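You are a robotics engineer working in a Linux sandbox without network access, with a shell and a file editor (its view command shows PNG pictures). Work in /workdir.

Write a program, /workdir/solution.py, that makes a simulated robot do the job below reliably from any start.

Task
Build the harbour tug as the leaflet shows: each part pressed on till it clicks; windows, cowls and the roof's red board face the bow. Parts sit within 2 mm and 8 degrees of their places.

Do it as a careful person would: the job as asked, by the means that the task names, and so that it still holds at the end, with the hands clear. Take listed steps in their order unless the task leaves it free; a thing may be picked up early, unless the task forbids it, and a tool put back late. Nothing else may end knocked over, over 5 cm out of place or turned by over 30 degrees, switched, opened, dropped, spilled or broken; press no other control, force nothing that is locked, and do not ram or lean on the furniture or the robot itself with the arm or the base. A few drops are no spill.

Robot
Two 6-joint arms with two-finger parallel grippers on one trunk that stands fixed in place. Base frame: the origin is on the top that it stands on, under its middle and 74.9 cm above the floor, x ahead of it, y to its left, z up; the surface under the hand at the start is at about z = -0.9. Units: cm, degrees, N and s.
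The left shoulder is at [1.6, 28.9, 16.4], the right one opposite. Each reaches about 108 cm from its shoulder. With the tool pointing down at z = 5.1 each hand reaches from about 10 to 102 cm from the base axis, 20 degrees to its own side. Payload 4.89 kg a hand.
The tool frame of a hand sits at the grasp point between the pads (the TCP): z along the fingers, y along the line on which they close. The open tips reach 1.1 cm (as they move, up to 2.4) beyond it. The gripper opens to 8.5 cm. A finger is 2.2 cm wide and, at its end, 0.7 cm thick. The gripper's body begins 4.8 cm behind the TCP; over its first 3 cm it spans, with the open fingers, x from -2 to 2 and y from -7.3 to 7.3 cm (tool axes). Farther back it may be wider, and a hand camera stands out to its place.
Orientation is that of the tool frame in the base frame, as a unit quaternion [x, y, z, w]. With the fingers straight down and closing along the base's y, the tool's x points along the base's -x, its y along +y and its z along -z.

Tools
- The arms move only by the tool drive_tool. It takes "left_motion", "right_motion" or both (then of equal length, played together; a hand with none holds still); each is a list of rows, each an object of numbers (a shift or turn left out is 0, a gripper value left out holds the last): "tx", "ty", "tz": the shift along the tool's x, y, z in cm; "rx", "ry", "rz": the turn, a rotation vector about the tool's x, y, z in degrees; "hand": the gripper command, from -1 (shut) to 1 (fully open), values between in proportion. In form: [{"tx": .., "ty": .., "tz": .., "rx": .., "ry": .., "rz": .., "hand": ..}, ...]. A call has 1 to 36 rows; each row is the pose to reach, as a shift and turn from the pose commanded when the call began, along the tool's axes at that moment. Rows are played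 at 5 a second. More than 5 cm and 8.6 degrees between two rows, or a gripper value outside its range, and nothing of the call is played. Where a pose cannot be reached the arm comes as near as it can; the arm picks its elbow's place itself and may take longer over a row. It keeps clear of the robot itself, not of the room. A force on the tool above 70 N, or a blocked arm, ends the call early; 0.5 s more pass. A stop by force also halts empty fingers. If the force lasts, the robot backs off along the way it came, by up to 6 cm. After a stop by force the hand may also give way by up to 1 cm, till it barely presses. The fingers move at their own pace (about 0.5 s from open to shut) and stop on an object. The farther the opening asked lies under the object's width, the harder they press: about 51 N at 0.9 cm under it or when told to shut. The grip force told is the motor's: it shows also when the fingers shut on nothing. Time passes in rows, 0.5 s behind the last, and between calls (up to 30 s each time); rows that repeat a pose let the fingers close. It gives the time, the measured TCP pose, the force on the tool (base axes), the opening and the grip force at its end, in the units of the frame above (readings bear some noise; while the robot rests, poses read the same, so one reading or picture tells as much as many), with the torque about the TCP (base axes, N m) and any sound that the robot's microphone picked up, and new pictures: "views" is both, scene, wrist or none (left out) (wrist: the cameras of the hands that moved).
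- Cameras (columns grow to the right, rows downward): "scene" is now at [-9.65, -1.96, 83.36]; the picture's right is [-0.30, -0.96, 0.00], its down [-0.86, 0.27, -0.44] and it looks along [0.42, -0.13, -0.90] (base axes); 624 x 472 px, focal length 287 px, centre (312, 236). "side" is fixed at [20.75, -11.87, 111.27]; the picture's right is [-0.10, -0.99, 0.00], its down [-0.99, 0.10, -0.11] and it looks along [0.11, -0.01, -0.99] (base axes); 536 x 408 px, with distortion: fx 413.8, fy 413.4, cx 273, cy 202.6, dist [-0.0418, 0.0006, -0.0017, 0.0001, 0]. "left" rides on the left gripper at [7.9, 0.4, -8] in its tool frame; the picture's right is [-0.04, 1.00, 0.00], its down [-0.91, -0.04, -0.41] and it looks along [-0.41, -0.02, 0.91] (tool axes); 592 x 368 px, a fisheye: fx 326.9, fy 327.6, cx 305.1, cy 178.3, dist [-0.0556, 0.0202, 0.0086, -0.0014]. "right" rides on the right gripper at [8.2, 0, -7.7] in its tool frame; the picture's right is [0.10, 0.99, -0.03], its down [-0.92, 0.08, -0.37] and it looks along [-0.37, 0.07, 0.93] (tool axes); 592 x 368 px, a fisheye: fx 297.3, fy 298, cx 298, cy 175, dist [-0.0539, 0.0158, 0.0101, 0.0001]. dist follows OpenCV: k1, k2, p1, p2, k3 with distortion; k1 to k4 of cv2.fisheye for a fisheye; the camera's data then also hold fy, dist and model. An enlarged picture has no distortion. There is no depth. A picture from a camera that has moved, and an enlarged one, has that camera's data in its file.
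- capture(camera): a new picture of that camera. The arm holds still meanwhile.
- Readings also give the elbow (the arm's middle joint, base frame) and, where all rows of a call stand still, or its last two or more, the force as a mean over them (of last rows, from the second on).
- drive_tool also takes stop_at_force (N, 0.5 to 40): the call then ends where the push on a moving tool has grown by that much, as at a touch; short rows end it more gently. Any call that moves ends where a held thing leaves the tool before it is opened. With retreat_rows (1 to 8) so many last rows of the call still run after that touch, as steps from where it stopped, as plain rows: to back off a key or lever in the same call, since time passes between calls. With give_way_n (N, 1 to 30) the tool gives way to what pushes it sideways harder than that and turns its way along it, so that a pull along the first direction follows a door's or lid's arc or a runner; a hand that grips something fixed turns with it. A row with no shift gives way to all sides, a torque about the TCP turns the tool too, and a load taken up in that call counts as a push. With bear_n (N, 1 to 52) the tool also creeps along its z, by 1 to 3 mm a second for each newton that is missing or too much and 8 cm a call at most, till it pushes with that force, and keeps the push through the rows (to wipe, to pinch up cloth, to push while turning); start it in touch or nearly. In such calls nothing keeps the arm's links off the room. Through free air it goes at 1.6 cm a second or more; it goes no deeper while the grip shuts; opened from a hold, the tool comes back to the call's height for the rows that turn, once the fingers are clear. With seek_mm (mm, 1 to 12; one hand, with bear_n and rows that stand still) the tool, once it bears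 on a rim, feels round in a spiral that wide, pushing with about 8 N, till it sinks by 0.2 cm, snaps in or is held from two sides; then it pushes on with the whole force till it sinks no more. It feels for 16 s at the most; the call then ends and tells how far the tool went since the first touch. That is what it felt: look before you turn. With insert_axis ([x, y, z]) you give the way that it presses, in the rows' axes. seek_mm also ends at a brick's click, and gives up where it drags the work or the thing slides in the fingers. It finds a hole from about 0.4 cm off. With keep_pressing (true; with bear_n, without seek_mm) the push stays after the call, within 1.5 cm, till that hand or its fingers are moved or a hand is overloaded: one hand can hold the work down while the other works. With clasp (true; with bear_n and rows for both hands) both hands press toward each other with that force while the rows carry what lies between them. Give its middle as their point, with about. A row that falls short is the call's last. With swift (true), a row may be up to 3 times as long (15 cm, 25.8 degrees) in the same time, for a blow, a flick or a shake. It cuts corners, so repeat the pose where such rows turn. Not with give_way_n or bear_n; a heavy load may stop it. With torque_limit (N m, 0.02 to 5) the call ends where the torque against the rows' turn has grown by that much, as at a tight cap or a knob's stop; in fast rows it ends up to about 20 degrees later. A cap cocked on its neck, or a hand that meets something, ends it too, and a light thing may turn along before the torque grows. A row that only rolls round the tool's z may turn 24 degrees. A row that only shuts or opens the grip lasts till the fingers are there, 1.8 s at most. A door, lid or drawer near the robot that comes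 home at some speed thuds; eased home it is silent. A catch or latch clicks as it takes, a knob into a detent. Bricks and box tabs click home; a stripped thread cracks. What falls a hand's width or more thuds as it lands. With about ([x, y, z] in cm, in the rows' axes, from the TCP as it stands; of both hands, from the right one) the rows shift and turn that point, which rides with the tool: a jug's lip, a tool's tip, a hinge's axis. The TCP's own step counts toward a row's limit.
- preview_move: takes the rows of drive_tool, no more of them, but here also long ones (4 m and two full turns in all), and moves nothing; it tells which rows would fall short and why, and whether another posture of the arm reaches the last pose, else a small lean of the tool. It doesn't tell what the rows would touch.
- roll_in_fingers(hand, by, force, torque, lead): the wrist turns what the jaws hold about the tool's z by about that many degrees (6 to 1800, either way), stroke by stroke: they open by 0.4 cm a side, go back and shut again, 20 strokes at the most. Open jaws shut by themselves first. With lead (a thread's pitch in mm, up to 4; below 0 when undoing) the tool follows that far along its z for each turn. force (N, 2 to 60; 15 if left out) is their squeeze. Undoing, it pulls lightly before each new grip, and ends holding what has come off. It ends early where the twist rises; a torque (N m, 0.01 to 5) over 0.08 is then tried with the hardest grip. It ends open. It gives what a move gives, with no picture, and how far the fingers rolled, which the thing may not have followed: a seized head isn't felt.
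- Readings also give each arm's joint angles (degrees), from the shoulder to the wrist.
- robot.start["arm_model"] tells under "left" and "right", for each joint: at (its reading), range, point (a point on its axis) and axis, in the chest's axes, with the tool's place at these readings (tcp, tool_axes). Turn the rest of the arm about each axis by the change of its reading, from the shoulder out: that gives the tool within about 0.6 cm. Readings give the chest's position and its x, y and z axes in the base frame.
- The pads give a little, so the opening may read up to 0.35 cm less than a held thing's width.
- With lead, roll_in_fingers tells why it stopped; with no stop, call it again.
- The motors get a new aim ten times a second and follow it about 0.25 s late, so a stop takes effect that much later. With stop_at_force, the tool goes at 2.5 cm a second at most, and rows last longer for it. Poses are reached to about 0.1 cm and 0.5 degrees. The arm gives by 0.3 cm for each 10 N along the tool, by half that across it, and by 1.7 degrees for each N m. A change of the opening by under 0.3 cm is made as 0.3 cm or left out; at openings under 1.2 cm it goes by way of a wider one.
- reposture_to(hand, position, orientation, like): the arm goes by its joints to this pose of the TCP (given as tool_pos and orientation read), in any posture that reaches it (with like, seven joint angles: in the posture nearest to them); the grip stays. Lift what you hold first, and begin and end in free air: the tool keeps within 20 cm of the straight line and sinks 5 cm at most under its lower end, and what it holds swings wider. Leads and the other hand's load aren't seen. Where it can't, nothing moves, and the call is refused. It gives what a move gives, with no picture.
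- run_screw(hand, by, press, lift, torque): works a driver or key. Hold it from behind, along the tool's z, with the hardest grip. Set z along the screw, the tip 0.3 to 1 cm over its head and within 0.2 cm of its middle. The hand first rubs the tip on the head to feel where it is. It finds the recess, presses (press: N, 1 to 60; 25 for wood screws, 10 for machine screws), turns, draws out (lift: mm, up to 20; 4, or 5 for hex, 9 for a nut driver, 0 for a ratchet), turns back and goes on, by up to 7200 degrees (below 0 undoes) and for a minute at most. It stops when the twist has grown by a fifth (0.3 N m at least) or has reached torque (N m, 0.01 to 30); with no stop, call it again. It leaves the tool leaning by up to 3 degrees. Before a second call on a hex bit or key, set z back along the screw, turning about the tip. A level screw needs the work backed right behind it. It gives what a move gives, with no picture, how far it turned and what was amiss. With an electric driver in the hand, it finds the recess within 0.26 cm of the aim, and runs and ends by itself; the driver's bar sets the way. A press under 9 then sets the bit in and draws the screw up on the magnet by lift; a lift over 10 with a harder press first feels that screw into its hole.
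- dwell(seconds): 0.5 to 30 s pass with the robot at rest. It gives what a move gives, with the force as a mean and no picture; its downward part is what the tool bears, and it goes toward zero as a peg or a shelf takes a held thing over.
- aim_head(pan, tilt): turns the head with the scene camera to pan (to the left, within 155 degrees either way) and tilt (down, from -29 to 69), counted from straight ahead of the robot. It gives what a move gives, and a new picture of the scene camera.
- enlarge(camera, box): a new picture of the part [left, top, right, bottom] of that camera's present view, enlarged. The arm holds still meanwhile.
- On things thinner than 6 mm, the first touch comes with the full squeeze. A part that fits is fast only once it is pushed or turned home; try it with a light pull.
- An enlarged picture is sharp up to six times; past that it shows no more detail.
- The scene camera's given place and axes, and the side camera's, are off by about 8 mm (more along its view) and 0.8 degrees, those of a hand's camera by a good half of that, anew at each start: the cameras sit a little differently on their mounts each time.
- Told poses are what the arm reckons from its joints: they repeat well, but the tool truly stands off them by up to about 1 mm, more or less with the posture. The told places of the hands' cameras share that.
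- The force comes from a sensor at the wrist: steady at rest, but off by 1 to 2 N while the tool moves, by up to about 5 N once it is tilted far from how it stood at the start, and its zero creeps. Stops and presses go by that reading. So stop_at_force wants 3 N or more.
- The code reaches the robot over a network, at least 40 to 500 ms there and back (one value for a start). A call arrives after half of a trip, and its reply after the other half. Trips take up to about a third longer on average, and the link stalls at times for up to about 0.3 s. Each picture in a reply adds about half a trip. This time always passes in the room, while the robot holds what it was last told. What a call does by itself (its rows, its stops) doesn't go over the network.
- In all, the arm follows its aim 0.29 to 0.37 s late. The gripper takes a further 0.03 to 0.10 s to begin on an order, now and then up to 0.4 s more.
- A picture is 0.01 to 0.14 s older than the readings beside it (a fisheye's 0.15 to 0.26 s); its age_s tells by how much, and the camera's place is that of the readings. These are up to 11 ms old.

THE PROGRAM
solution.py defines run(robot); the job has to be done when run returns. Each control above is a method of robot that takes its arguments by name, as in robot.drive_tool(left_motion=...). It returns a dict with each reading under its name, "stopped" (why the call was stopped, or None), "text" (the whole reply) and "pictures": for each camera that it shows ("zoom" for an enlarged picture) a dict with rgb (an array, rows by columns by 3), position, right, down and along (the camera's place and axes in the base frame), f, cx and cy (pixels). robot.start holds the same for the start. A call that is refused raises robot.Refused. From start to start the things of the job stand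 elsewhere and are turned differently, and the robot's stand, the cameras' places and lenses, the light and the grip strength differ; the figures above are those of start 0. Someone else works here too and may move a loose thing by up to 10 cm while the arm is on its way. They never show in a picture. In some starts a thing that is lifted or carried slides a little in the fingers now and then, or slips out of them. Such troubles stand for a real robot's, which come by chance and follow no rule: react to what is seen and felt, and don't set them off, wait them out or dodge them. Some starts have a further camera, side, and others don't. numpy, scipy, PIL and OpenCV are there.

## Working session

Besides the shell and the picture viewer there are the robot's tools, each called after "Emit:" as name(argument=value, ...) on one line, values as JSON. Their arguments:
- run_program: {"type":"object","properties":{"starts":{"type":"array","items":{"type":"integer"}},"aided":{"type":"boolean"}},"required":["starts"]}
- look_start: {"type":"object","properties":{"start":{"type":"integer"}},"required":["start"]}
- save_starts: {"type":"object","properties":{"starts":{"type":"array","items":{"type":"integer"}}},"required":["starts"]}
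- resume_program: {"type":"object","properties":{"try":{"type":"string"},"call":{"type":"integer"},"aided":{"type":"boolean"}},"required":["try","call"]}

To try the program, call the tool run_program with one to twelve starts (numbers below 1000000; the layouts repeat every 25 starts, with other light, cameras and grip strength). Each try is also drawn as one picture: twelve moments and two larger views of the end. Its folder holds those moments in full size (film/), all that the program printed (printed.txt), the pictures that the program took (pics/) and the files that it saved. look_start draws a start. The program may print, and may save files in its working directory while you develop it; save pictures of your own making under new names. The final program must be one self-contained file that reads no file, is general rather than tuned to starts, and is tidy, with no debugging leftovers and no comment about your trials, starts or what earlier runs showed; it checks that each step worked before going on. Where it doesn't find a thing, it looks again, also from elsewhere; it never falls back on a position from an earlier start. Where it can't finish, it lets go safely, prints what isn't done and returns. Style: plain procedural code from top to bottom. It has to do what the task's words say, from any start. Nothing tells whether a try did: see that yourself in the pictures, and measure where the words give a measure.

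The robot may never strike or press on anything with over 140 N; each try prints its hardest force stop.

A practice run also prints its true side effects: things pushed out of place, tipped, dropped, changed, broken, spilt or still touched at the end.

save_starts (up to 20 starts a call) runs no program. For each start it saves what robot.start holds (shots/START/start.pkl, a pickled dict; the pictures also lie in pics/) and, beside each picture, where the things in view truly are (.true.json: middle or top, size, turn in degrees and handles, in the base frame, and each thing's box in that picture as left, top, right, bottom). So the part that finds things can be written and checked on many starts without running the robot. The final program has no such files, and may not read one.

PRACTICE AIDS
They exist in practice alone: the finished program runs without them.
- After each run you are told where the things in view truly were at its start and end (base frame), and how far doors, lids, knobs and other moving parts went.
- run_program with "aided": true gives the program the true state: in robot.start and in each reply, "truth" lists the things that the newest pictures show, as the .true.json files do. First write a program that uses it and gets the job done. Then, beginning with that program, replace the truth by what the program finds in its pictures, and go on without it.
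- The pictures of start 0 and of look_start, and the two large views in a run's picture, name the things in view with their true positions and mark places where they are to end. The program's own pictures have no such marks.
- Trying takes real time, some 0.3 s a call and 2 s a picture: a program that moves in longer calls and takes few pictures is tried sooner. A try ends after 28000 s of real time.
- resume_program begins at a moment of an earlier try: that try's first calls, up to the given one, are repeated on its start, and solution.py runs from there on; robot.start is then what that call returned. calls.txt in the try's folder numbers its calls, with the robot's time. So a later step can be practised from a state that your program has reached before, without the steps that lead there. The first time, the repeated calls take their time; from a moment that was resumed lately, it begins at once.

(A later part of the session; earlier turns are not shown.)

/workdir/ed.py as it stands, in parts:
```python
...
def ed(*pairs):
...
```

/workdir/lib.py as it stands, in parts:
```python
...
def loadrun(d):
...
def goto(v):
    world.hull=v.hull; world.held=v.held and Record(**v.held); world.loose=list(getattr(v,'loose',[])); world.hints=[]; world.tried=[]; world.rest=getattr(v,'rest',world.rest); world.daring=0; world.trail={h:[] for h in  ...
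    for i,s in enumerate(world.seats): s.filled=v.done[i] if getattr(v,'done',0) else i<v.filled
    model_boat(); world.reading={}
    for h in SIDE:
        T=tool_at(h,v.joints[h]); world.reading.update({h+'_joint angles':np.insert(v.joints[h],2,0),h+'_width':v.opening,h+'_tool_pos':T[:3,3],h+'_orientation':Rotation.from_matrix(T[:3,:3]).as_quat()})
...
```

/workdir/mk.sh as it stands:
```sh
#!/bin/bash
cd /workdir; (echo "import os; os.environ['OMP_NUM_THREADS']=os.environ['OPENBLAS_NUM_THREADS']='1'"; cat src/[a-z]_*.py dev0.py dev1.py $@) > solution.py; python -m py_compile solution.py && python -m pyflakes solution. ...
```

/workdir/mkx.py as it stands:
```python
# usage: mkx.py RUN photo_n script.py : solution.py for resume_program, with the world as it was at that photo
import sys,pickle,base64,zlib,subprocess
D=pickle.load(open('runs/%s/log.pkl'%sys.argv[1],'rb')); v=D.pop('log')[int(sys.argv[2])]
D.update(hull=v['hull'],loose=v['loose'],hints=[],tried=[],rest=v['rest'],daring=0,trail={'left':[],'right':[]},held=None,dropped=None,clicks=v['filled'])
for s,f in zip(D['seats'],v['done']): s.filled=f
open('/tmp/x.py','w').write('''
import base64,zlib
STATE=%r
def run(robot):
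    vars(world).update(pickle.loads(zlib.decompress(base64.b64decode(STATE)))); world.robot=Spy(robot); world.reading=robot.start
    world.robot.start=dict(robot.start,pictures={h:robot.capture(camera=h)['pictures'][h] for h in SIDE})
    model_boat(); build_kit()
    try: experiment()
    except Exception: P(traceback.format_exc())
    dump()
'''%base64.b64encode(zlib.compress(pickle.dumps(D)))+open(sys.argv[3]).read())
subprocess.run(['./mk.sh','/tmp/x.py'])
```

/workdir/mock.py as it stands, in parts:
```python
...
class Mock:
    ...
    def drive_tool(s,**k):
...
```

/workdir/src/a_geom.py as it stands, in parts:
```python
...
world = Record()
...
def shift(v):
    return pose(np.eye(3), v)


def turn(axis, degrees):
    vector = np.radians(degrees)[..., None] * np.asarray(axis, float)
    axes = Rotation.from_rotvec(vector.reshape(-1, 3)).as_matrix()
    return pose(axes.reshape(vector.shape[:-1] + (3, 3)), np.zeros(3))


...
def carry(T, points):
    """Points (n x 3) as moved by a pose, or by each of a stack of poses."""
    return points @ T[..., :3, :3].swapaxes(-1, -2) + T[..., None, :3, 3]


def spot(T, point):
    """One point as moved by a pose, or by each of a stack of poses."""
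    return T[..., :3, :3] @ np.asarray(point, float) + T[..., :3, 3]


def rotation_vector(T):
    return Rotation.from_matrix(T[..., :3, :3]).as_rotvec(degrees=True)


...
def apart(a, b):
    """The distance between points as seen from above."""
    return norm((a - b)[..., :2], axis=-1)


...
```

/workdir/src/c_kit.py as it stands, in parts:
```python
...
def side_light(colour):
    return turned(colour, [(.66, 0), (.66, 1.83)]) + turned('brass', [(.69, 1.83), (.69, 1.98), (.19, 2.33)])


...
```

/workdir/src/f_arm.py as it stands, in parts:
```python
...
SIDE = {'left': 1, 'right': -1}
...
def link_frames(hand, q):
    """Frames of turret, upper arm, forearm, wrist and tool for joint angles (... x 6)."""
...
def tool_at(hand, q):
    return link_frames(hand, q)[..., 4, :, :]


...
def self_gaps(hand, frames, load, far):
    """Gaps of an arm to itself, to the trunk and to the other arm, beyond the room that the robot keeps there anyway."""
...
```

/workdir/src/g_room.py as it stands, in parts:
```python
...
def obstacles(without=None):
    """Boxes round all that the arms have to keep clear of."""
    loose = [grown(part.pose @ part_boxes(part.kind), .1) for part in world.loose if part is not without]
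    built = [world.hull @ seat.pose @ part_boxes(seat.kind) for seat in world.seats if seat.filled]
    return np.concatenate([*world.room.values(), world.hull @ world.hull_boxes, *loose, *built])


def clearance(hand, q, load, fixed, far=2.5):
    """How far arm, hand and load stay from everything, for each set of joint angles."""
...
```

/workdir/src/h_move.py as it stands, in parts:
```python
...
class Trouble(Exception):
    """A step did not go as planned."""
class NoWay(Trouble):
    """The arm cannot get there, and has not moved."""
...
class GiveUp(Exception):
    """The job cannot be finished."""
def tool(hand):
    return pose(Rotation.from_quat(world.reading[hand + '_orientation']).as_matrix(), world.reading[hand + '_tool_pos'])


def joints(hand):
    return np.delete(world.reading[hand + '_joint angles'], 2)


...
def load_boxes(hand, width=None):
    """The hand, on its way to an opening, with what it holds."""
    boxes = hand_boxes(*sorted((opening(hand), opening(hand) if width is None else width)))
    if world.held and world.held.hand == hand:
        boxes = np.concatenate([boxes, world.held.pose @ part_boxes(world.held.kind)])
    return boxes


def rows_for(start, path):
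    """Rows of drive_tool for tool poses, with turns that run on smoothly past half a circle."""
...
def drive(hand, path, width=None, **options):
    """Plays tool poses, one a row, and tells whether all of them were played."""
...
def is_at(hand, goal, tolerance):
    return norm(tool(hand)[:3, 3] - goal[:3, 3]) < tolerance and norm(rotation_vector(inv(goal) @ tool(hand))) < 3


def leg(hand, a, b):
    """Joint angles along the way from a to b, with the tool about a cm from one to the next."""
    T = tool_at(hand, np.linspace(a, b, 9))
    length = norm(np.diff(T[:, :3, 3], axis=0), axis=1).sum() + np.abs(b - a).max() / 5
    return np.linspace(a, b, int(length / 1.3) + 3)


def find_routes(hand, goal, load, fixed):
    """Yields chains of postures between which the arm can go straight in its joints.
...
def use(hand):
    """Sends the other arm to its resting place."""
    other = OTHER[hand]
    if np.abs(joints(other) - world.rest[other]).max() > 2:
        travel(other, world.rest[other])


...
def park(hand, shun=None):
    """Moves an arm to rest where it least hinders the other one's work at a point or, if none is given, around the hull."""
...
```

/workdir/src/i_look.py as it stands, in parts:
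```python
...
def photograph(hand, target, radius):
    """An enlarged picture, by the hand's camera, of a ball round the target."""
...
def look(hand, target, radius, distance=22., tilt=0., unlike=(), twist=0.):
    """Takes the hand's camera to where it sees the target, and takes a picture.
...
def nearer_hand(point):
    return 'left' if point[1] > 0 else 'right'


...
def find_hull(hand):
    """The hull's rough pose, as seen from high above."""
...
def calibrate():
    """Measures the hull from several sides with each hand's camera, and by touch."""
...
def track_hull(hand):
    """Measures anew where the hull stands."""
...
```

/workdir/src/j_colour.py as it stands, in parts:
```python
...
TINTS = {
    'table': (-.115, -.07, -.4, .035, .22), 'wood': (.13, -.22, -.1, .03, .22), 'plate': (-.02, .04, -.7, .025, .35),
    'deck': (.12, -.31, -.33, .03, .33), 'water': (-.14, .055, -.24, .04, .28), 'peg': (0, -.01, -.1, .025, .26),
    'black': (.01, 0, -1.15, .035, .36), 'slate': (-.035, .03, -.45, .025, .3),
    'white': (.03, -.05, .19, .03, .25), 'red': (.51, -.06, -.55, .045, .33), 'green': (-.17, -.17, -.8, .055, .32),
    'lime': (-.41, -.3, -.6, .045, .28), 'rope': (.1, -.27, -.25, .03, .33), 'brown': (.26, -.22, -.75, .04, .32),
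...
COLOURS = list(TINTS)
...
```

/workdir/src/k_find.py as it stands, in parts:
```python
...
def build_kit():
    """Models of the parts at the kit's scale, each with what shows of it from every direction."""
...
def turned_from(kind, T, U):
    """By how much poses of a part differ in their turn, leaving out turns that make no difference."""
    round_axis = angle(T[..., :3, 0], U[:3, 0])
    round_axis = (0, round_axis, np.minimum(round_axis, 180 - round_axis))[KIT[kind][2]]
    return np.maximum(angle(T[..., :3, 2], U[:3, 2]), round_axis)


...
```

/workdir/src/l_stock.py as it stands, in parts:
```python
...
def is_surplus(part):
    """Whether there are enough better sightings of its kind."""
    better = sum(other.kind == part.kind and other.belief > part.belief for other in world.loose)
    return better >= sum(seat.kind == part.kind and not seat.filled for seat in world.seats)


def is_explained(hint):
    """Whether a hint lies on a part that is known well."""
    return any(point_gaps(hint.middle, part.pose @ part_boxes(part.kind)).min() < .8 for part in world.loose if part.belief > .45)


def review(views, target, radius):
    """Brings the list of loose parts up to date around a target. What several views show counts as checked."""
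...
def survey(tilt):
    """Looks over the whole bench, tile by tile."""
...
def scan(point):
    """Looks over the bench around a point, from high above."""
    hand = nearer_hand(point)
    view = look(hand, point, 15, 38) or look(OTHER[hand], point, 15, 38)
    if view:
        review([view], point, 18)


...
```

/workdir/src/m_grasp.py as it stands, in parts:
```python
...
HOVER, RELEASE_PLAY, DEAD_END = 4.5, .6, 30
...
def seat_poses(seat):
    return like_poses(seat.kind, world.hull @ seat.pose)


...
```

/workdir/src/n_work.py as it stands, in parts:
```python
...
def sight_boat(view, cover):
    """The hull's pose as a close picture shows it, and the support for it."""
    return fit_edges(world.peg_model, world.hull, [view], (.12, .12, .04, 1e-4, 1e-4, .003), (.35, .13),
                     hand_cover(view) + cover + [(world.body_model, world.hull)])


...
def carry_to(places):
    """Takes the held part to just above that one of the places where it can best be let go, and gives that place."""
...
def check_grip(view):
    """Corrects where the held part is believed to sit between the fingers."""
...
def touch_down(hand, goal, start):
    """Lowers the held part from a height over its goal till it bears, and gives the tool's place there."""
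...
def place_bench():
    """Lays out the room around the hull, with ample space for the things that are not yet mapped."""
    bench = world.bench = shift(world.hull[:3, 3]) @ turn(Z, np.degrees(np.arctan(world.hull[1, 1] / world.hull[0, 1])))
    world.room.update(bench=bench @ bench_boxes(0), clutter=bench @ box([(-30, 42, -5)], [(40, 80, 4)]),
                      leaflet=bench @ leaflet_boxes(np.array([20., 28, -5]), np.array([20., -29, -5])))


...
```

View /workdir/pics/a.png

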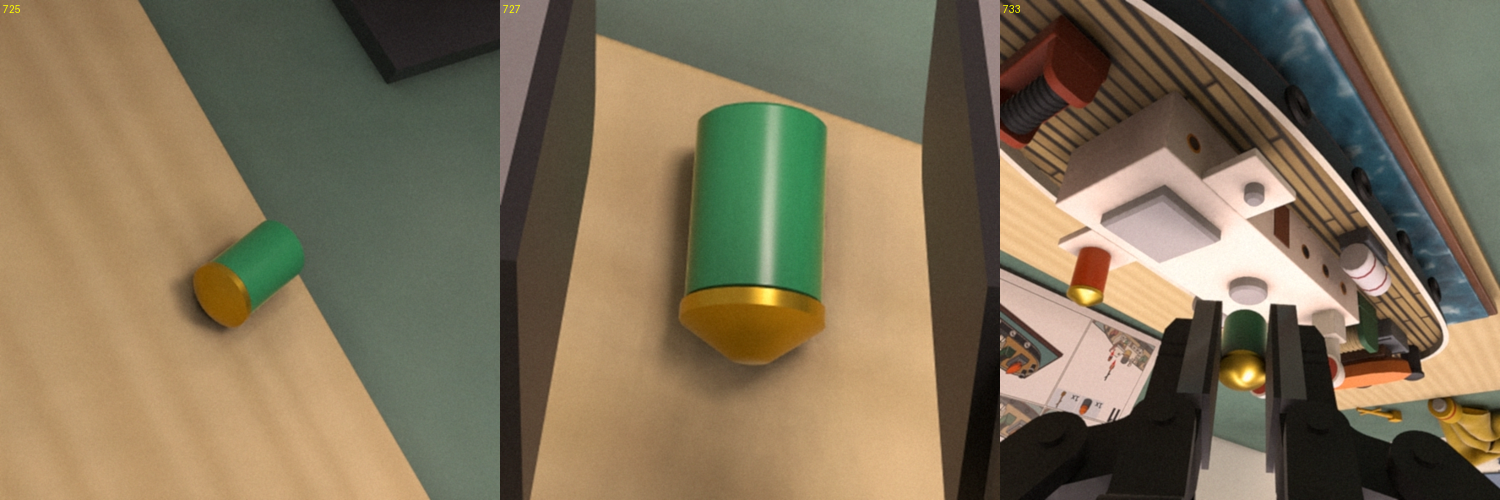

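```bash
cd /workdir && export OMP_NUM_THREADS=1; cat > t53.py <<'EOF'
import glob,re
n=0
for f in sorted(glob.glob('runs/02[1-9]*/out.txt')+glob.glob('runs/0[34]*/out.txt')):
    L=open(f).read().split('\n')
    for i,l in enumerate(L):
        if l.startswith('photo') and 'aim_at' in l and 'check_grip' in L[i+1] and 'check_grip' in L[i+2]:
            a,b=float(L[i+1].split()[4]),float(L[i+2].split()[4]); n+=1
            if b>max(a+.12,.52):
                plan=[x for x in L[:i] if x.startswith('PLAN fit')][-1]
                t=[]
                for x in L[i+3:]:
                    if x.startswith('TOUCH'): t.append(x.split('] [')[0][6:]+']')
                    if 'let_go' in x or 'TROUBLE' in x: break
                print(f[5:-8],l.split()[1],' '.join(plan.split()[2:4])[:11],re.search(r' [lr] \d+/\d+v?',plan).group(0),a,L[i+2][23:],len(t),t[-1:] , x[:60] if 'TROU' in x else '')
print(n)
EOF
python t53.py; cat src/e_edges.py
```

```text
024_start100 95 deckhouse [  r 0/0 0.59 sup 0.87 d [0.   0.   0.36] r [ 0.   0.2 -0. ] 1 ['0.13 [-0.01  0.  ]'] 
026_start104 130 wheelhouse   r 0/0 0.39 sup 0.80 d [-0.04  0.02  0.36] r [ 0.1 -0.7  0.1] 1 ['0.09 [-0.05  0.02]'] 
026_start109 60 life raft  l 30/60 0.61 sup 0.75 d [0.06 0.01 0.14] r [ 0.3 19.8  0.1] 1 ['0.26 [ 0.04 -0.06]'] 
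034_start139 81 lifeboat [2  l 24/0 0.35 sup 0.78 d [-0.03  0.   -0.4 ] r [ 0.1 -0.2 -0.2] 1 ['0.14 [ 0.04 -0.02]'] 
036_start124 73 bollard [42  l 42/45 0.46 sup 0.62 d [ 0.64  0.03 -0.81] r [0.3 0.3 0.2] 0 [] !! TROUBLE touch_down the peg for the bollard is not where i
036_start124 130 cowl [44.07  l 60/29v 0.47 sup 0.71 d [-0.36 -0.07  0.32] r [ 0.7  0.4 -0.2] 18 ['0.08 [-0.02 -0.1 ]'] 
036_start132 68 life raft  l 38/52 0.62 sup 0.77 d [0.09 0.   0.12] r [ 0.  14.   0.1] 1 ['0.16 [0.01 0.02]'] 
038_start151 93 cowl [43.42  l 46/45v 0.65 sup 0.78 d [ 0.05  0.02 -0.11] r [ 0.4 -7.5  0.3] 1 ['0.13 [-0.03 -0.03]'] 
040_start143 52 life raft  l 52/37v 0.54 sup 0.72 d [ 0.13 -0.03  0.31] r [-0.4 -0.4  0.1] 2 ['0.09 [ 0.07 -0.02]'] 
930
# ---------------------------------------------------------------- fitting models to edges

HALF = 12


def to_pixels(view, points):
    """Pixel places of points that are given in the camera's frame."""
    return points[..., :2] / np.maximum(points[..., 2:], .1) * view.f + view.centre


def pixels(view, points):
    return to_pixels(view, (points - view.pose[:3, 3]) @ view.pose[:3, :3])


def sample(image, at):
    at = at.astype(np.float32)
    return cv2.remap(image, at[..., 0], at[..., 1], cv2.INTER_LINEAR, borderMode=cv2.BORDER_REPLICATE)


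def blurred(view, sigma):
    sigma = 2 ** (round(2 * np.log2(max(sigma, 1))) / 2)
    if sigma not in view.blurs:
        view.blurs[sigma] = cv2.GaussianBlur(np.sqrt(view.rgb.astype(np.float32) + 10), (0, 0), sigma)
    return view.blurs[sigma], sigma


def trace(model, T, view, reach, others=(), most=350):
    """Edge strength in a picture along short lines across the model's visible edges.

    Each line has 2 * HALF + 1 samples and spans the reach to either side. slope tells by how many
    samples each edge moves for a nudge of the model about its middle.
    """
    local = inv(view.pose) @ T
    eye = inv(local)[:3, 3]
    facing = np.einsum('nkj,nj->nk', model.flanks, unit(eye - model.edge)) > 0
    k = np.flatnonzero(np.where(model.crease, facing.any(1), facing[:, 0] != facing[:, 1]))
    at = to_pixels(view, carry(local, model.edge[k]))
    k = k[((at > 4) & (at < np.array(view.rgb.shape[1::-1]) - 5)).all(1)]
    k = k[np.linspace(0, len(k) - 1, min(len(k), 2 * most)).astype(int)]
    proud = model.edge[k] + .012 * unit(model.flanks[k].sum(1)) + .05 * unit(eye - model.edge[k])
    seen = cast(model, eye, proud).min(1) > 1
    for other, U in others:
        into = inv(U) @ T
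        seen &= cast(other, spot(into, eye), carry(into, proud)).min(1) > 1
    k = k[seen]
    if len(k) == 0:
        return None
    points = carry(local, model.edge[k])
    at = to_pixels(view, points)
    along = unit(to_pixels(view, points + .01 * model.tangent[k] @ local[:3, :3].T) - at)
    across = along[:, ::-1] * (1, -1)
    pitch = max(reach * view.f / points[:, 2].mean() / HALF, .5)
    image, sigma = blurred(view, pitch)
    line = at[:, None] + across[:, None] * pitch * np.arange(-HALF, HALF + 1)[:, None]
    a, b, c, d = (sample(image, line + sigma * (i * across + 1.5 * j * along)[:, None])
                  for i in (1, -1) for j in (1, -1))
    contrast = np.maximum(norm(a + b - c - d, axis=2) - norm(a - b + c - d, axis=2), 0) / 2
    normal = np.c_[across, -(across * points[:, :2]).sum(1) / points[:, 2]] @ view.pose[:3, :3].T
    normal *= view.f / points[:, 2:] / pitch
    lever = (model.edge[k] - model.middle) @ T[:3, :3].T
    return Record(index=k, at=at, across=across, pitch=pitch, strength=contrast / (contrast + 1.),
                  slope=np.c_[normal, np.cross(lever, normal)])


def nearest_edges(strength, expected, width):
    """Per line, the place of the edge that best matches the expected place, and how well it does."""
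    left, mid, right = strength[:, :-2], strength[:, 1:-1], strength[:, 2:]
    place = np.arange(1 - HALF, HALF) + np.clip((right - left) / (4 * mid - 2 * left - 2 * right + 1e-6), -.5, .5)
    merit = mid * ((mid >= left) & (mid > right)) * np.exp(-.5 * ((place - expected[:, None]) / width) ** 2)
    best = np.arange(len(merit)), merit.argmax(1)
    return place[best], merit[best]


def fit_edges(model, T, views, slack, reaches, others=()):
    """Moves a model onto its edges in the views; slack is how far each of the six axes is expected to be off.

    Returns the pose and the share of the visible edges that the pictures bear out.
    """
    stiffness, total, support = np.diag(1 / np.square(slack)), np.zeros(6), 0.
    for reach in reaches:
        traces = [t for t in (trace(model, T, view, reach, others) for view in views) if t]
        if not traces:
            return T, 0.
        slope, strength = np.vstack([t.slope for t in traces]), np.vstack([t.strength for t in traces])
        table = np.pad(strength, ((0, 0), (1, 1))).ravel()
        rows = np.arange(len(slope)) * (2 * HALF + 3)
        step, spread = np.zeros(6), inv(slope.T @ slope / len(slope) / (.3 * HALF) ** 2 + stiffness)
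        for _ in range(6):
            steps = RANDOM.multivariate_normal(step, spread, 500, method='eigh', check_valid='ignore')
            steps[:2] = step, np.zeros(6)
            merit = table[np.clip(steps @ slope.T + HALF + 1.5, 0, 2 * HALF + 2).astype(np.int32) + rows].mean(1)
            merit -= .002 * np.square((steps + total) / slack).sum(1)
            elite = steps[np.argsort(-merit)[:25]]
            step = elite[0]
            spread = (elite - step).T @ (elite - step) / 40
        for width in (2, 1.5, 1.5):
            place, merit = nearest_edges(strength, slope @ step, width)
            weighted = slope.T * merit * 40 / len(slope)
            step = np.linalg.solve(weighted @ slope + stiffness, weighted @ place - stiffness @ total)
        T, total = nudge(step, spot(T, model.middle)) @ T, total + step
        support = np.minimum(merit / .25, 1).mean()
    return T, support
```

```bash
cd /workdir && export OMP_NUM_THREADS=1; cat > /tmp/e.py <<'EOF'
from ed import ed
ed('''    """The arm cannot get there, and has not moved."""''','''    """The arm cannot get there."""''',
'''        world.reading = world.robot.drive_tool(**{hand + '_motion': rows}, **options)
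''','''        try:
            world.reading = world.robot.drive_tool(**{hand + '_motion': rows}, **options)
        except world.robot.Refused as refusal:
            raise NoWay(f'a move was refused ({refusal})') from None
''',
('def choose_route(hand, goal, load, fixed):','def use(hand):'),'''def paced(hand, a, b, load, fixed):
    """Tool poses, one a row, from one posture to another. They lie closer at the ends and near things."""
    q = leg(hand, a, b)
    T = tool_at(hand, q)
    steps = inv(T[:-1]) @ T[1:]
    rows = np.maximum(norm(steps[:, :3, 3], axis=1) / 4.2, norm(rotation_vector(steps), axis=1) / 7.5)
    from_end = np.minimum(rows.cumsum(), rows[::-1].cumsum()[::-1])
    pace = np.minimum(.3 + .5 * from_end, .3 + .3 * clearance(hand, q[1:], load, fixed)).clip(.3, 1)
    rows = np.r_[0, (rows / pace).cumsum()]
    share = np.interp(np.linspace(0, rows[-1], int(rows[-1]) + 2)[1:], rows, np.linspace(0, 1, len(q)))
    return tool_at(hand, a + share[:, None] * (b - a))


def choose_route(hand, goal, load, fixed):
    """A route to a posture, and the tool's path on it. Near its own body, the robot is asked whether it can follow that."""
    for route in islice(find_routes(hand, goal, load, fixed), 4):
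        legs = list(zip(route, route[1:]))
        path = np.concatenate([paced(hand, a, b, load, fixed) for a, b in legs])
        frames = link_frames(hand, np.vstack([leg(hand, a, b) for a, b in legs]))
        if self_gaps(hand, frames, load, 3).min() > 2.5:
            return route, path
        rows = rows_for(tool(hand), path[np.linspace(0, len(path) - 1, min(len(path), 36)).round().astype(int)])
        with suppress(world.robot.Refused):
            if 'short' not in world.robot.preview_move(**{hand + '_motion': rows})['text']:
                return route, path
    raise NoWay('the arm has no free way')


def travel(hand, goal, width=None):
    """Takes the arm through free air to a posture.

    The fingers go to a width on the way or, if it is tight at an end, where there is room for it.
    """
    load, fixed = load_boxes(hand, width), obstacles()
    here, there = clearance(hand, np.array([joints(hand), goal]), load, fixed)
    if width is not None and min(here, there) < .3:
        if here < max(there, .05):
            travel(hand, goal if there > .05 else world.rest[hand])
        drive(hand, [tool(hand)], width)
        return travel(hand, goal)
    route, path = choose_route(hand, goal, load, fixed)
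    world.trail[hand] += route[1:]
    if not (drive(hand, [*path, path[-1]], width) and is_at(hand, path[-1], 1)):
        raise NoWay('the arm was stopped on its way')


''',
'from functools import lru_cache\n','from contextlib import suppress\nfrom functools import lru_cache\n')
EOF
cat ed.py; PYTHONPATH=. python /tmp/e.py; grep -n "def use" -B6 -A3 src/h_move.py; cat src/m_grasp.py
```

```text
def sub(f,*pairs):
    import glob
    f=(glob.glob('src/'+f+'_*.py') or [f])[0]; s=open(f).read()
    for a,b in zip(pairs[::2],pairs[1::2]):
        if isinstance(a,tuple): i=s.index(a[0]); a=s[i:s.index(a[1],i) if a[1] else None]
        assert s.count(a)==1,(f,s.count(a),a); s=s.replace(a,b)
    open(f,'w').write(s)
def ed(*pairs):
    import glob
    S={f:open(f).read() for f in glob.glob('src/*.py')}
    for a,b in zip(pairs[::2],pairs[1::2]):
        k=a[0] if isinstance(a,tuple) else a; F=[f for f in S for _ in range(S[f].count(k))]
        assert len(F)==1,(F,a); s=S[F[0]]; i=s.index(k)
        j=i+len(k) if k is a else s.index(a[1],i) if a[1] else len(s)
        S[F[0]]=s[:i]+b+s[j:]
    for f in S: open(f,'w').write(S[f])
190-    route, path = choose_route(hand, goal, load, fixed)
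191-    world.trail[hand] += route[1:]
192-    if not (drive(hand, [*path, path[-1]], width) and is_at(hand, path[-1], 1)):
193-        raise NoWay('the arm was stopped on its way')
194-
195-
196:def use(hand):
197-    """Sends the other arm to its resting place."""
198-    other = OTHER[hand]
199-    if np.abs(joints(other) - world.rest[other]).max() > 2:
# ---------------------------------------------------------------- choosing grasps
# A grasp is the tool's pose in the part's frame.

HOVER, RELEASE_PLAY, DEAD_END = 4.5, .6, 30


def grip_faces(model, count, axis):
    """Per width at which the jaws can close along an axis, the points at which they touch the part."""
    faces = {}
    for number in np.argsort(-model.bounds[:count, 1, axis]):
        (colour, corners), planes = model.solids[number], np.split(model.planes, model.first_plane[1:])[number]
        corners = corners[corners[:, axis] > corners[:, axis].max() - .005]
        low, high = corners.min(0), corners.max(0)
        points = np.array(list(product(*(np.linspace(a, b, int(min((b - a) / .07, 24)) + 1) for a, b in zip(low, high)))))
        points = points[(points @ planes[:, :3].T + planes[:, 3]).max(1) < .008]
        opposite = (points * (1 - 2 * np.eye(3)[axis])) @ model.planes[:, :3].T + model.planes[:, 3]
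        is_backed = colour != 'peg' and (np.maximum.reduceat(opposite, model.first_plane, axis=1).min(1) < .05).all()
        span = high[axis] * (1 if axis == 2 else 2)
        if (is_backed or axis == 2) and np.ptp(points, axis=0).max() > .3 and .54 < span < 6.6:
            width = next((w for w in faces if w - span < .12), span)
            faces[width] = np.vstack([faces.get(width, points[:0]), points])
    return faces


@lru_cache(maxsize=1)
def grasps_for(kind):
    """All grasps that hold a part well, with their widths, their costs, and how far the open hand has to draw back."""
    model, found = world.kit[kind], []
    for axis in (1, 0, 2) if KIT[kind][2] else (1, 2):
        for (width, contact), pitch in product(grip_faces(model, len(KIT[kind][0]), axis).items(), np.arange(0, 360, 7.5)):
            frame = (turn(Z, 90), np.eye(4), shift(width / 2 * Z) @ turn(X, 90))[axis] @ turn(Y, pitch)
            (u, _, v), (su, sy, sv) = carry(inv(frame), contact).T, carry(inv(frame), model.skin).T
            sides = (u.max() + u.min()) / 2 + np.linspace(-1, 1, 15) * (np.ptp(u) / 2 + .8)
            tips = np.arange(v.min() + .3, v.max() + 1.6, .08)
            aside, behind = np.abs(u - sides[:, None]), tips[:, None] - v
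            hold = 0
            for margin in (.45, .05, .22):
                across, along = aside < PAD_HALF - margin, (behind > margin) & (behind < PAD_LENGTH - 1)
                n, mu, mv, square = ((across * w) @ along.T for w in (1., u, v, u * u + v * v))
                mu, mv, square = np.array([mu, mv, square]) / np.maximum(n, 1)
                hold += (n > 1) * (.3 + np.sqrt(np.clip(square - mu * mu - mv * mv, 0, .5))) / 3
            aside, behind, wide = np.abs(su - sides[:, None]), tips[:, None] - sv, np.abs(sy) > width / 2 + .05
            blocked = sum(np.float32((aside < a) & which) @ np.float32(behind > b).T for a, b, which in
                          ((PAD_HALF + .12, -.12, wide), (2.3, PAD_LENGTH - .4, wide), (2.6, 6.6, True), (11, 9, True)))
            i, j = np.nonzero((n > 2) & (blocked == 0))
            G = frame @ shift(np.c_[sides[i], 0 * i, tips[j] - tip_reach(width)])
            lever = apart(carry(frame, np.c_[mu[i, j], 0 * i, mv[i, j]]), 0)
            cost = -3 * hold[i, j] + .3 * lever + .25 * np.abs(mu[i, j] - sides[i]) + .03 * (tips[j] - v.min())
            cost += .03 * width + 2 * (width < 1.12) + 2 * (axis == 2) + 3 * (width > 3) * (hold[i, j] < .5)
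            depth = np.minimum(tips[j] - sv.min(), HOVER) + .7
            found += [(G @ turn(Z, flip), np.full(len(G), width), cost, depth) for flip in (0, 180)]
    return Record(**dict(zip(('pose', 'width', 'cost', 'depth'), map(np.concatenate, zip(*found)))))


def like_poses(kind, T):
    """The poses in which a part looks and fits just as it does in this one."""
    symmetry = KIT[kind][2]
    if symmetry:
        return T @ turn(Z, np.arange(0, 360, 360 / symmetry))
    rolls = np.arange(0, 360, 15) if abs(T[2, 2]) > .85 else np.array([0, -10, 10, -22, 22])
    return T @ turn(Z, np.degrees(np.arctan2(T[2, 1], T[2, 0])) + rolls)


def tip_drop(up, width):
    """How far the lowest corner of the fingers lies under the grasp point; up is given in the tool's axes."""
    return PAD_HALF * np.abs(up[..., 0]) + (width / 2 + .78) * np.abs(up[..., 1]) - tip_reach(width) * up[..., 2]


def lean_costs(kind, places, floors):
    """For each place and each grasp, the cost of the hand's lean; endless where it would go through the floor."""
    grasps = grasps_for(kind)
    up = np.einsum('vi,nij->vnj', np.float32(places[:, 2]), np.float32(grasps.pose))
    clear = (up[..., 3] - tip_drop(up, np.float32(grasps.width)) > np.reshape(floors, (-1, 1)) + .07) & (up[..., 2] < -.15)
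    clear &= up[..., 3] + 10.4 * up[..., 0] - 7 * up[..., 2] > world.board[2, 3]
    return np.where(clear, 2 * np.square(1 + up[..., 2]) + .8 * np.abs(up[..., 0]) + 2 * np.abs(up[..., 1]), np.inf)


def backed(T, slant, distance):
    """A tool pose drawn back: straight up without slant, along the tool with a slant of 1."""
    return shift(np.asarray(distance)[..., None] * unit((1 - slant) * Z - slant * T[..., :3, 2])) @ T


def stance_costs(hand, kind, places, grasps, play, slants, fixed):
    """The cost of holding a part at each place with the grasp given for it, coming and going at the given slants."""
    T = places @ grasps.pose
    widths, depths = np.broadcast_to(grasps.width, len(T)), np.broadcast_to(grasps.depth, len(T))
    q = joints_for(hand, T)
    limits = np.minimum(q - JOINT_RANGE[:, 0], JOINT_RANGE[:, 1] - q).min(1)
    costs = np.maximum(1 - limits / 15, 0) + ((q[:, 4] - 90) / 75) ** 4 + np.maximum(1 - q[:, 2] / 50, 0)
    costs += sum(1.5 * np.exp(-np.square((T - U) / (.5, .5, .5, 3)).sum((1, 2))) for other, U in world.tried if other == hand)
    costs = np.where(limits > 2, costs, np.inf)
    ways = [T] + [backed(T, slant, share * (depths if slant else HOVER)) for share in (1, .3) for slant in slants]
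    room = .7 if places[0, 2, 3] > world.hull[2, 3] - .5 else .35
    for width, way in product(np.unique(widths), ways):
        k = np.flatnonzero((widths == width) & np.isfinite(costs))
        if len(k):
            along = joints_for(hand, way[k])
            load = np.concatenate([finger_boxes(width, width + play), grown(PALM, .3)])
            gaps = clearance(hand, along, load, fixed, room)
            own = box_gaps(inv(places[k]) @ way[k], finger_boxes(width + play, width + play), part_boxes(kind), .1)
            free = (gaps > .06) & (own > .05) & (np.abs(along - q[k]).max(1) < 30)
            costs[k] += np.where(free, 2 * np.square(room - gaps), np.inf)
    return costs


def try_stances(hand, kind, places, costs, play, slants, fixed, count):
    """Adds the stance's cost to a choice of the cheaper pairs of place and grasp, and rules out all the others."""
    place, grasp = np.nonzero(np.isfinite(costs))
    rank = np.argsort(np.argsort(costs[place, grasp]))
    k = np.argsort((rank + 30) * RANDOM.random(len(rank)))[:4 * count]
    tried = np.full_like(costs, np.inf)
    if len(k):
        k = k[np.isfinite(joints_for(hand, places[place[k]] @ grasps_for(kind).pose[grasp[k]])[:, 0])][:count]
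    if len(k):
        place, grasp = place[k], grasp[k]
        chosen = Record(**{name: values[grasp] for name, values in vars(grasps_for(kind)).items()})
        tried[place, grasp] = costs[place, grasp] + stance_costs(hand, kind, places[place], chosen, play, slants, fixed)
    return tried


def plan_transfer(part, targets, floor, target_costs=0, askew=False):
    """The best way to take a loose part to one of the target poses in one grasp, if there is any.

    With askew, the jaws need not be square to the part, and turn it as they close.
    """
    kind, grasps, fixed = part.kind, grasps_for(part.kind), obstacles(part)
    sources = like_poses(kind, part.pose)[:1 if KIT[kind][2] else None]
    rounds = (1.2, 0, 600), (.55, 0, 2000), (.55, .75, 2000)
    if askew:
        leans = [turn(turn(Z, bearing)[:3, 0], 13) for bearing in range(0, 360, 60)] + [np.eye(4)]
        skews = np.concatenate(turn(Z, [[0], [-20], [20]]) @ np.array(leans))
        sources = shift(part.middle) @ skews @ shift(-part.middle) @ sources[0]
        rounds = (1.8, 0, 2500), (1.8, .75, 2500)
    taking = lean_costs(kind, sources, carry(part.pose, world.kit[kind].corners)[:, 2].min())
    putting = lean_costs(kind, targets, floor) + np.float32(np.reshape(target_costs, (-1, 1)))
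    least = putting.min(0)
    taking += grasps.cost + least
    putting -= np.where(np.isfinite(least), least, 0)
    for play, slant, count in rounds:
        plans = []
        for hand in SIDE:
            take = try_stances(hand, kind, sources, taking, play, [slant], fixed, count)
            put = try_stances(hand, kind, targets, putting + take.min(0), RELEASE_PLAY, [0, 1], fixed, count)
            target, k = np.unravel_index(put.argmin(), put.shape)
            if np.isfinite(put.min()):
                plans.append(Record(hand=hand, source=sources[take[:, k].argmin()], target=targets[target], play=play,
                                    slant=slant, grasp=grasps.pose[k], width=grasps.width[k], depth=grasps.depth[k],
                                    cost=put.min() + .03 * max(5 - SIDE[hand] * part.middle[1], 0)))
        if plans:
            return min(plans, key=lambda plan: plan.cost)
    return None


def seat_poses(seat):
    return like_poses(seat.kind, world.hull @ seat.pose)


def plan_fitting(part, seat):
    """The way to take a part straight to its seat, unless it is much better to lay it down elsewhere first."""
    plan = plan_transfer(part, seat_poses(seat), (world.hull @ seat.pose)[2, 3])
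    detour = plan and plan.cost > 4 and plan_detour(part, seat, False)
    return None if detour and detour.cost < plan.cost - 3 else plan


def plan_hold(part):
    """The best way to grasp a part where it stands, coming along the fingers."""
    grasps, sources, plans = grasps_for(part.kind), like_poses(part.kind, part.pose), []
    taking = lean_costs(part.kind, sources, part.pose[2, 3]) + grasps.cost
    for hand in SIDE:
        costs = try_stances(hand, part.kind, sources, taking, RELEASE_PLAY, [1], obstacles(part), 4000)
        source, k = np.unravel_index(costs.argmin(), costs.shape)
        plans.append(Record(hand=hand, source=sources[source], play=RELEASE_PLAY, slant=1,
                            grasp=grasps.pose[k], width=grasps.width[k], depth=grasps.depth[k], cost=costs.min()))
    if all(np.isinf(plan.cost) for plan in plans):
        raise NoWay(f'the {part.kind} cannot be grasped')
    return min(plans, key=lambda plan: plan.cost)


def free_spots(kind, near, without):
    """Level places with room around them, the best first."""
    spots = carry(world.bench, np.array(list(product(range(-16, 20, 2), range(-40, 41, 2), [0.]))))
    ring = carry(turn(Z, np.arange(0, 360, 45)), (world.kit[kind].radius + 1) * X[None])
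    floors = floor_height((spots + ring).reshape(-1, 3)).reshape(8, -1)
    spots[:, 2] = floors[0]
    fixed = obstacles(without)
    fixed = fixed[(carry(fixed, CORNERS)[..., 2].max(1) > carry(world.board, CORNERS)[:, 2].max() + .05)]
    room = point_gaps(spots + .5 * Z, np.concatenate([fixed, PLATES, TRUNK])).min(1) - world.kit[kind].radius
    merit = np.where((np.ptp(floors, axis=0) < .01) & (room > 1), np.minimum(room, 7) - .05 * apart(spots, near), -np.inf)
    best = []
    while len(best) < 4 and np.isfinite(merit.max()):
        best.append(spots[merit.argmax()])
        merit[apart(spots, best[-1]) < 12] = -np.inf
    return best


def onward_costs(part, places, floor, seat):
    """For each place, the cost of taking the part from there to its seat."""
    kind, fixed, targets = part.kind, obstacles(part), seat_poses(seat)
    taking = lean_costs(kind, places[:1], floor) + grasps_for(kind).cost
    putting = lean_costs(kind, targets, (world.hull @ seat.pose)[2, 3]) + np.float32(taking)
    costs = []
    for hand in SIDE:
        put = try_stances(hand, kind, targets, putting, RELEASE_PLAY, [0, 1], fixed, 300).min(0)
        costs.append(try_stances(hand, kind, places, np.tile(put, (len(places), 1)), 1.2, [0], fixed, 300).min(1))
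    return np.min(costs, axis=0)


def plan_detour(part, seat, askew):
    """A way to lay a part down elsewhere, so that it can be grasped anew for its seat."""
    model, plans, yaws = world.kit[part.kind], [], turn(Z, np.arange(0, 360, 45))
    rests = [like_poses(part.kind, rest)[0] for rest in model.rests if rest[2, 2] > -.5]
    bottom = np.r_[part.middle[:2], carry(part.pose, model.corners)[:, 2].min()]
    rests.append(shift(Z - bottom) @ like_poses(part.kind, part.pose)[0])
    doubts = .5 * spot(np.array(rests), model.middle)[:, 2:]
    doubts[-1] += 3
    for point in free_spots(part.kind, part.middle, part):
        places = shift(point) @ yaws @ np.array(rests)[:, None]
        costs = np.minimum([onward_costs(part, turns, point[2], seat) for turns in places], DEAD_END) + doubts
        plans += filter(None, [plan_transfer(part, shift(.15 * Z) @ np.concatenate(places), point[2], costs, askew)])
        if plans and plans[-1].cost < DEAD_END / 2:
            break
    return min(plans, key=lambda plan: plan.cost, default=None)


def list_seats():
    """The leaflet's places in the hull's frame, in the order of building."""
    seats, bases = [], {'hull': None}
    for kind, base, offset in sum(LEAFLET, []):
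        under = bases[base].pose if bases[base] else np.eye(4)
        seats.append(Record(kind=kind, pose=under @ shift(np.multiply(offset, world.scale)), base=bases[base], filled=False))
        bases[kind] = seats[-1]
    return seats
```

```bash
cd /workdir && export OMP_NUM_THREADS=1; cat > /tmp/e.py <<'EOF'
from ed import ed
ed(('''    for has_tracked in (False, True):
        view = photograph(hand, home[:3, 3] + (HOVER / 2 + .5) * Z, radius)''','def touch_down('),
'''    for _ in range(4):
        view = photograph(hand, home[:3, 3] + (HOVER / 2 + .5) * Z, radius)
        check_grip(view)
        if is_at(hand, shift(HOVER * Z) @ home @ inv(world.held.pose), .6):
            hull, support = sight_boat(view, [])
            seen = hull @ inv(world.hull) @ home
            is_near = norm((seen - home)[:3, 3]) < .3
            if support > .45 and is_near or has_tracked:
                return seen if support > .6 and is_near else home
            track_hull(hand)
            has_tracked = True
        home = carry_to(seat_poses(seat))
    raise Trouble(f'the {seat.kind} keeps sliding between the fingers')


''',
'''    hand, radius = world.held.hand, max(world.kit[seat.kind].radius + 3, 7)
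''','''    hand, radius, has_tracked = world.held.hand, max(world.kit[seat.kind].radius + 3, 7), False
''',
'''    source = seen @ inv(part.pose) @ plan.source
    goal = source @ plan.grasp
''','''    goal = seen @ inv(part.pose) @ plan.source @ plan.grasp
''',
'depth=plan.depth, source=source)','depth=plan.depth, taken_at=goal)',
'''    model = world.kit[held.kind]
    base = np.r_[spot(held.source, model.middle)[:2], carry(held.source, model.corners)[:, 2].min() - 1]
    places = [shift(point) @ turn(Z, yaw) @ shift(-base) @ held.source
''','''    model, source = world.kit[held.kind], held.taken_at @ held.pose
    base = np.r_[spot(source, model.middle)[:2], carry(source, model.corners)[:, 2].min() - 1]
    places = [shift(point) @ turn(Z, yaw) @ shift(-base) @ source
''',
'''def start_up(robot):''','''def persist(step, *arguments):
    """Takes a step, and again if it goes wrong."""
    for _ in range(2):
        try:
            return step(*arguments)
        except Trouble as trouble:
            print(f'Trying again: {trouble}.')
    return step(*arguments)


def start_up(robot):''',
'''    world.hull = find_hull('left')
    place_bench()
    for hand in SIDE:
        park(hand)
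    calibrate()
''','''    world.hull = persist(find_hull, 'left')
    place_bench()
    for hand in SIDE:
        persist(park, hand)
    persist(calibrate)
''',
'        survey(0)\n','        persist(survey, 0)\n',
'''    for step in (recover, lambda: use('left'), lambda: use('right')):
        try:
            step()
''','''    for step in [recover], [use, 'left'], [use, 'right']:
        try:
            persist(*step)
''',
'trail={hand: [] for hand in SIDE}, daring=0,','trail={hand: [] for hand in SIDE}, daring=0, lenience=1,',
'''def likeness(tints, colour):''','''def likeness(tints, colour, lenience=1):''',
'''    return 1 / (1 + np.square(distance / 8))''','''    return 1 / (1 + np.square(distance / (8 * lenience ** 2)))''',
'likeness(view.tints, world.tints[name]) for name in COLOURS','likeness(view.tints, world.tints[name], world.lenience) for name in COLOURS',
("    'white': (.03, -.05, .19","COLOURS = list"),
"""    'white': (.03, -.055, .17, .03, .27), 'red': (.51, -.08, -.58, .045, .33), 'scarlet': (.55, -.12, -.6, .055, .33),
    'green': (-.195, -.2, -.88, .055, .33), 'lime': (-.41, -.3, -.65, .05, .3), 'rope': (.1, -.26, -.3, .03, .33),
    'brown': (.26, -.22, -.75, .04, .32), 'teak': (.28, -.21, -.68, .055, .32), 'glass': (.1, -.06, -1.2, .12, .36),
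    'orange': (.36, -.38, -.27, .05, .3), 'amber': (.33, -.44, -.5, .045, .33),
    'yellow': (.155, -.5, -.22, .035, .3), 'brass': (.155, -.49, -.7, .04, .37)}
""",
"side_light('red')","side_light('scarlet')",
('def inspect(part, least_support):','    if len(views) < 2:\n        forget'),'''def inspect(part, least_support, earlier):
    """Looks closely at the place where a part is believed to lie, and gives the parts seen there.

    It looks from two sides, other than those of the earlier views; these are then replaced by the new ones.
    """
    views, size = [], world.kit[part.kind].radius
    for hand, tilt in product(sorted(SIDE, key=lambda hand: hand != nearer_hand(part.middle)), (25, 30)):
        if len(views) < 2:
            views += filter(None, [look(hand, part.middle, size + 3.5, 18 + size, tilt, views or earlier)])
    earlier[:] = views
''',
('def locate(seat):',None),'''def locate(seat):
    """A loose part for a seat, just inspected.

    Where there is none, it looks around, and then over the whole bench; the longer that takes, the more colours may be off.
    """
    home = spot(world.hull @ seat.pose, world.kit[seat.kind].middle)
    world.lenience, views = 1, []
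    for tilt in (25, 13, 37, None):
        world.hints.append(Record(kind=seat.kind, middle=home, votes=.4))
        for least_support in np.linspace(.58, .48, 7):
            known = [part for part in world.loose if part.kind == seat.kind]
            parts = (known or [part for part in world.loose if not part.checked and is_surplus(part)]
                     or [hint for hint in world.hints if hint.kind == seat.kind and not is_explained(hint)])
            if not parts:
                break
            part = max(parts, key=lambda part: min(part.belief, .4) - apart(part.middle, home) / 1000 if known else part.votes)
            found = [new for new in inspect(part, least_support, views) if new.kind == seat.kind]
            if found:
                return min(found, key=lambda new: apart(new.middle, part.middle))
            if known:
                scan(part.middle)
                world.lenience = min(world.lenience + .1, 1.5)
        if tilt:
            survey(tilt)
            world.lenience = min(world.lenience + .2, 1.5)
    raise GiveUp(f'the {seat.kind} is not to be found')


''')
EOF
PYTHONPATH=. python /tmp/e.py; grep -n "held.source\|\.source" src/*.py | cut -c1-140; cat > t54.py <<'EOF'
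# replay surveys with lenience; compare with logged
from lib import *
import os
for d in sys.argv[2:]:
    V=loadrun('runs/'+d); build_kit(); S=[v for v in V[:40] if 'survey' in v.tag]; nxt=V[S[-1].n+1]
    world.tints={**TINTS,'wood':world.tints['wood'],'table':world.tints['table']}
    ref=nxt.loose
    for len_ in eval(sys.argv[1]):
        goto(S[0]); world.lenience=len_; world.loose=[]; t=time.time()
        for v in S[::-1]:
            review([v],v.target,22); v.votes=v.tints=None; v.blurs={}
        same=lambda p,q:p.kind==q.kind and norm(p.middle-q.middle)<1
        print(d,len_,len(ref),len(world.loose),'lost',[(p.kind,*p.middle[:2].round().tolist(),round(float(p.belief),2)) for p in ref if not any(same(p,q) for q in world.loose)],'new',[(p.kind,*p.middle[:2].round().tolist(),round(float(p.belief),2)) for p in world.loose if not any(same(p,q) for q in ref)],'minb',[(p.kind,round(float(p.belief),2)) for p in sorted(world.loose,key=lambda p:p.belief)[:1]],'hints',len(world.hints),'t',round(time.time()-t),flush=True)
EOF
(timeout 570 python t54.py '(1,1.5)' 040_start148 038_start128 038_start130 038_start135 > /tmp/a.txt &  timeout 570 python t54.py '(1,1.5)' 040_start143 036_start132 036_start123 034_start119 > /tmp/b.txt; wait); cat /tmp/a.txt /tmp/b.txt
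```

```text
src/n_work.py:55:    travel(hand, joints_for(hand, backed(plan.source @ plan.grasp, plan.slant, height)), plan.width + plan.play)
src/n_work.py:61:    goal = seen @ inv(part.pose) @ plan.source @ plan.grasp
src/n_work.py:82:    world.tried += [(hand, plan.source @ plan.grasp), (hand, plan.target @ plan.grasp)]
040_start148 1 20 21 lost [] new [('crown', 23.0, 46.0, 0.58)] minb [('bollard', 0.41)] hints 71 t 33
040_start148 1.5 20 21 lost [] new [('lifeboat', 35.0, 57.0, 0.35)] minb [('lifeboat', 0.35)] hints 132 t 56
038_start128 1 21 20 lost [('green light', 36.0, 47.0, 0.41)] new [] minb [('bollard', 0.35)] hints 57 t 30
038_start128 1.5 21 22 lost [('green light', 36.0, 47.0, 0.41)] new [('lifeboat', 34.0, 48.0, 0.35), ('green light', 29.0, 51.0, 0.35)] minb [('green light', 0.35)] hints 69 t 45
038_start130 1 20 20 lost [] new [] minb [('bollard', 0.3)] hints 43 t 32
038_start130 1.5 20 22 lost [] new [('lifeboat', 30.0, 56.0, 0.39), ('wheelhouse', 27.0, -7.0, 0.33)] minb [('wheelhouse', 0.33)] hints 120 t 72
038_start135 1 21 21 lost [] new [] minb [('winch', 0.27)] hints 67 t 40
038_start135 1.5 21 21 lost [] new [] minb [('winch', 0.39)] hints 181 t 77
040_start143 1 20 20 lost [] new [] minb [('winch', 0.39)] hints 120 t 35
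040_start143 1.5 20 20 lost [] new [] minb [('winch', 0.48)] hints 227 t 57
036_start132 1 22 24 lost [] new [('smokestack', 31.0, 39.0, 0.51), ('red light', 24.0, 42.0, 0.38)] minb [('bollard', 0.28)] hints 39 t 28
036_start132 1.5 22 23 lost [('hatch', 42.0, -25.0, 0.41)] new [('lifeboat', 30.0, 39.0, 0.39), ('green light', 24.0, 42.0, 0.41)] minb [('lifeboat', 0.39)] hints 105 t 47
036_start123 1 21 21 lost [] new [] minb [('bollard', 0.38)] hints 69 t 31
036_start123 1.5 21 23 lost [] new [('lifeboat', 35.0, 57.0, 0.34), ('crown', 65.0, -29.0, 0.46)] minb [('lifeboat', 0.34)] hints 163 t 65
034_start119 1 21 20 lost [('red light', 30.0, 49.0, 0.42)] new [] minb [('bollard', 0.32)] hints 43 t 39
034_start119 1.5 21 21 lost [('red light', 30.0, 49.0, 0.42)] new [('lifeboat', 29.0, 50.0, 0.38)] minb [('lifeboat', 0.38)] hints 131 t 72
```

```bash
cd /workdir && export OMP_NUM_THREADS=1; cat > t55.py <<'EOF'
# replay inspections
from lib import *
for d in sys.argv[2:]:
    V=loadrun('runs/'+d); build_kit()
    world.tints={**TINTS,'wood':world.tints['wood'],'table':world.tints['table']}
    I=[v for v in V if v.tag.startswith('look<inspect')]; pairs=[(a,b) for a,b in zip(I[::2],I[1::2]) if b.n==a.n+1][:(18 if '148' in d else 99)]
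    for len_ in eval(sys.argv[1]):
        low=[]
        for a,b in pairs:
            goto(a); world.lenience=len_; world.loose=[Record(**vars(p)) for p in world.loose]
            review([a,b],a.target,3)
            for v in(a,b): v.votes=v.tints=None; v.blurs={}
            got=[p for p in world.loose if apart(p.middle,a.target)<3]; ref=[p for p in V[b.n+1].loose if apart(p.middle,a.target)<3]
            same=lambda p,q:p.kind==q.kind and norm(p.middle-q.middle)<.15 and (p.kind=='wheelhouse' or turned_from(p.kind,p.pose,q.pose)<6)
            f=lambda L:[(p.kind,p.middle.round(1).tolist(),round(float(p.support),2),round(float(p.votes),2)) for p in L]
            if len(got)!=len(ref) or not all(any(same(p,q) for q in ref) for p in got): print('  DIFF',d,len_,a.n,f(ref),'->',f(got),flush=True)
            low+=[(round(float(p.votes),2),p.kind) for p in got]
        print(d,len_,len(pairs),sorted(low)[:4],flush=True)
EOF
(timeout 570 python t55.py '(1,1.5)' 040_start148 038_start128 038_start130 038_start135 038_start129 038_start146 > /tmp/a.txt &  timeout 570 python t55.py '(1,1.5)' 040_start143 036_start132 036_start123 034_start119 038_start131 036_start134 > /tmp/b.txt; wait); cat /tmp/a.txt /tmp/b.txt
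```

```text
  DIFF 040_start148 1 100 [] -> [('red light', [13.5, -23.2, -0.2], 0.86, 0.55)]
  DIFF 040_start148 1 103 [] -> [('red light', [13.5, -23.2, -0.2], 0.91, 0.57)]
040_start148 1 18 [(0.48, 'cowl'), (0.48, 'cowl'), (0.55, 'red light'), (0.57, 'bollard')]
  DIFF 040_start148 1.5 100 [] -> [('red light', [13.5, -23.2, -0.2], 0.86, 0.93)]
  DIFF 040_start148 1.5 103 [] -> [('red light', [13.5, -23.2, -0.2], 0.91, 0.94)]
040_start148 1.5 18 [(0.59, 'cowl'), (0.61, 'cowl'), (0.73, 'cowl'), (0.78, 'bollard')]
038_start128 1 31 [(0.45, 'cowl'), (0.54, 'winch'), (0.58, 'bollard'), (0.63, 'bollard')]
038_start128 1.5 31 [(0.59, 'cowl'), (0.68, 'winch'), (0.73, 'cowl'), (0.76, 'bollard')]
038_start130 1 26 [(0.48, 'cowl'), (0.49, 'winch'), (0.5, 'life raft'), (0.57, 'cowl')]
038_start130 1.5 26 [(0.68, 'life raft'), (0.68, 'winch'), (0.7, 'cowl'), (0.76, 'cowl')]
038_start135 1 27 [(0.54, 'cowl'), (0.54, 'life raft'), (0.58, 'winch'), (0.59, 'life raft')]
038_start135 1.5 27 [(0.69, 'winch'), (0.74, 'life raft'), (0.75, 'cowl'), (0.79, 'life raft')]
040_start143 1 27 [(0.53, 'bollard'), (0.54, 'life raft'), (0.56, 'winch'), (0.57, 'smokestack')]
040_start143 1.5 27 [(0.69, 'winch'), (0.71, 'cowl'), (0.73, 'bollard'), (0.8, 'cowl')]
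  DIFF 036_start132 1 54 [] -> [('life raft', [41.6, -43.6, 1.8], 0.89, 0.27)]
036_start132 1 38 [(0.27, 'life raft'), (0.31, 'life raft'), (0.57, 'life raft'), (0.6, 'winch')]
  DIFF 036_start132 1.5 54 [] -> [('life raft', [41.6, -43.6, 1.8], 0.88, 0.46)]
036_start132 1.5 38 [(0.46, 'life raft'), (0.48, 'life raft'), (0.73, 'hatch'), (0.73, 'life raft')]
  DIFF 036_start123 1 98 [('cowl', [48.9, 26.4, 0.7], 0.73, 0.68)] -> [('cowl', [49.0, 26.4, 0.6], 0.73, 0.6)]
036_start123 1 27 [(0.56, 'winch'), (0.58, 'cowl'), (0.59, 'bollard'), (0.6, 'cowl')]
  DIFF 036_start123 1.5 98 [('cowl', [48.9, 26.4, 0.7], 0.73, 0.68)] -> [('cowl', [49.0, 26.4, 0.6], 0.75, 0.76)]
```

```bash
cd /workdir && ./mk.sh; sed -i "s/daring=0,trail/daring=0,lenience=1,trail/" mkx.py; sed -i "s/world.daring=0;/world.daring=0; world.lenience=1;/" lib.py; awk 'length>135' src/*.py
```

```text
(no output)
```

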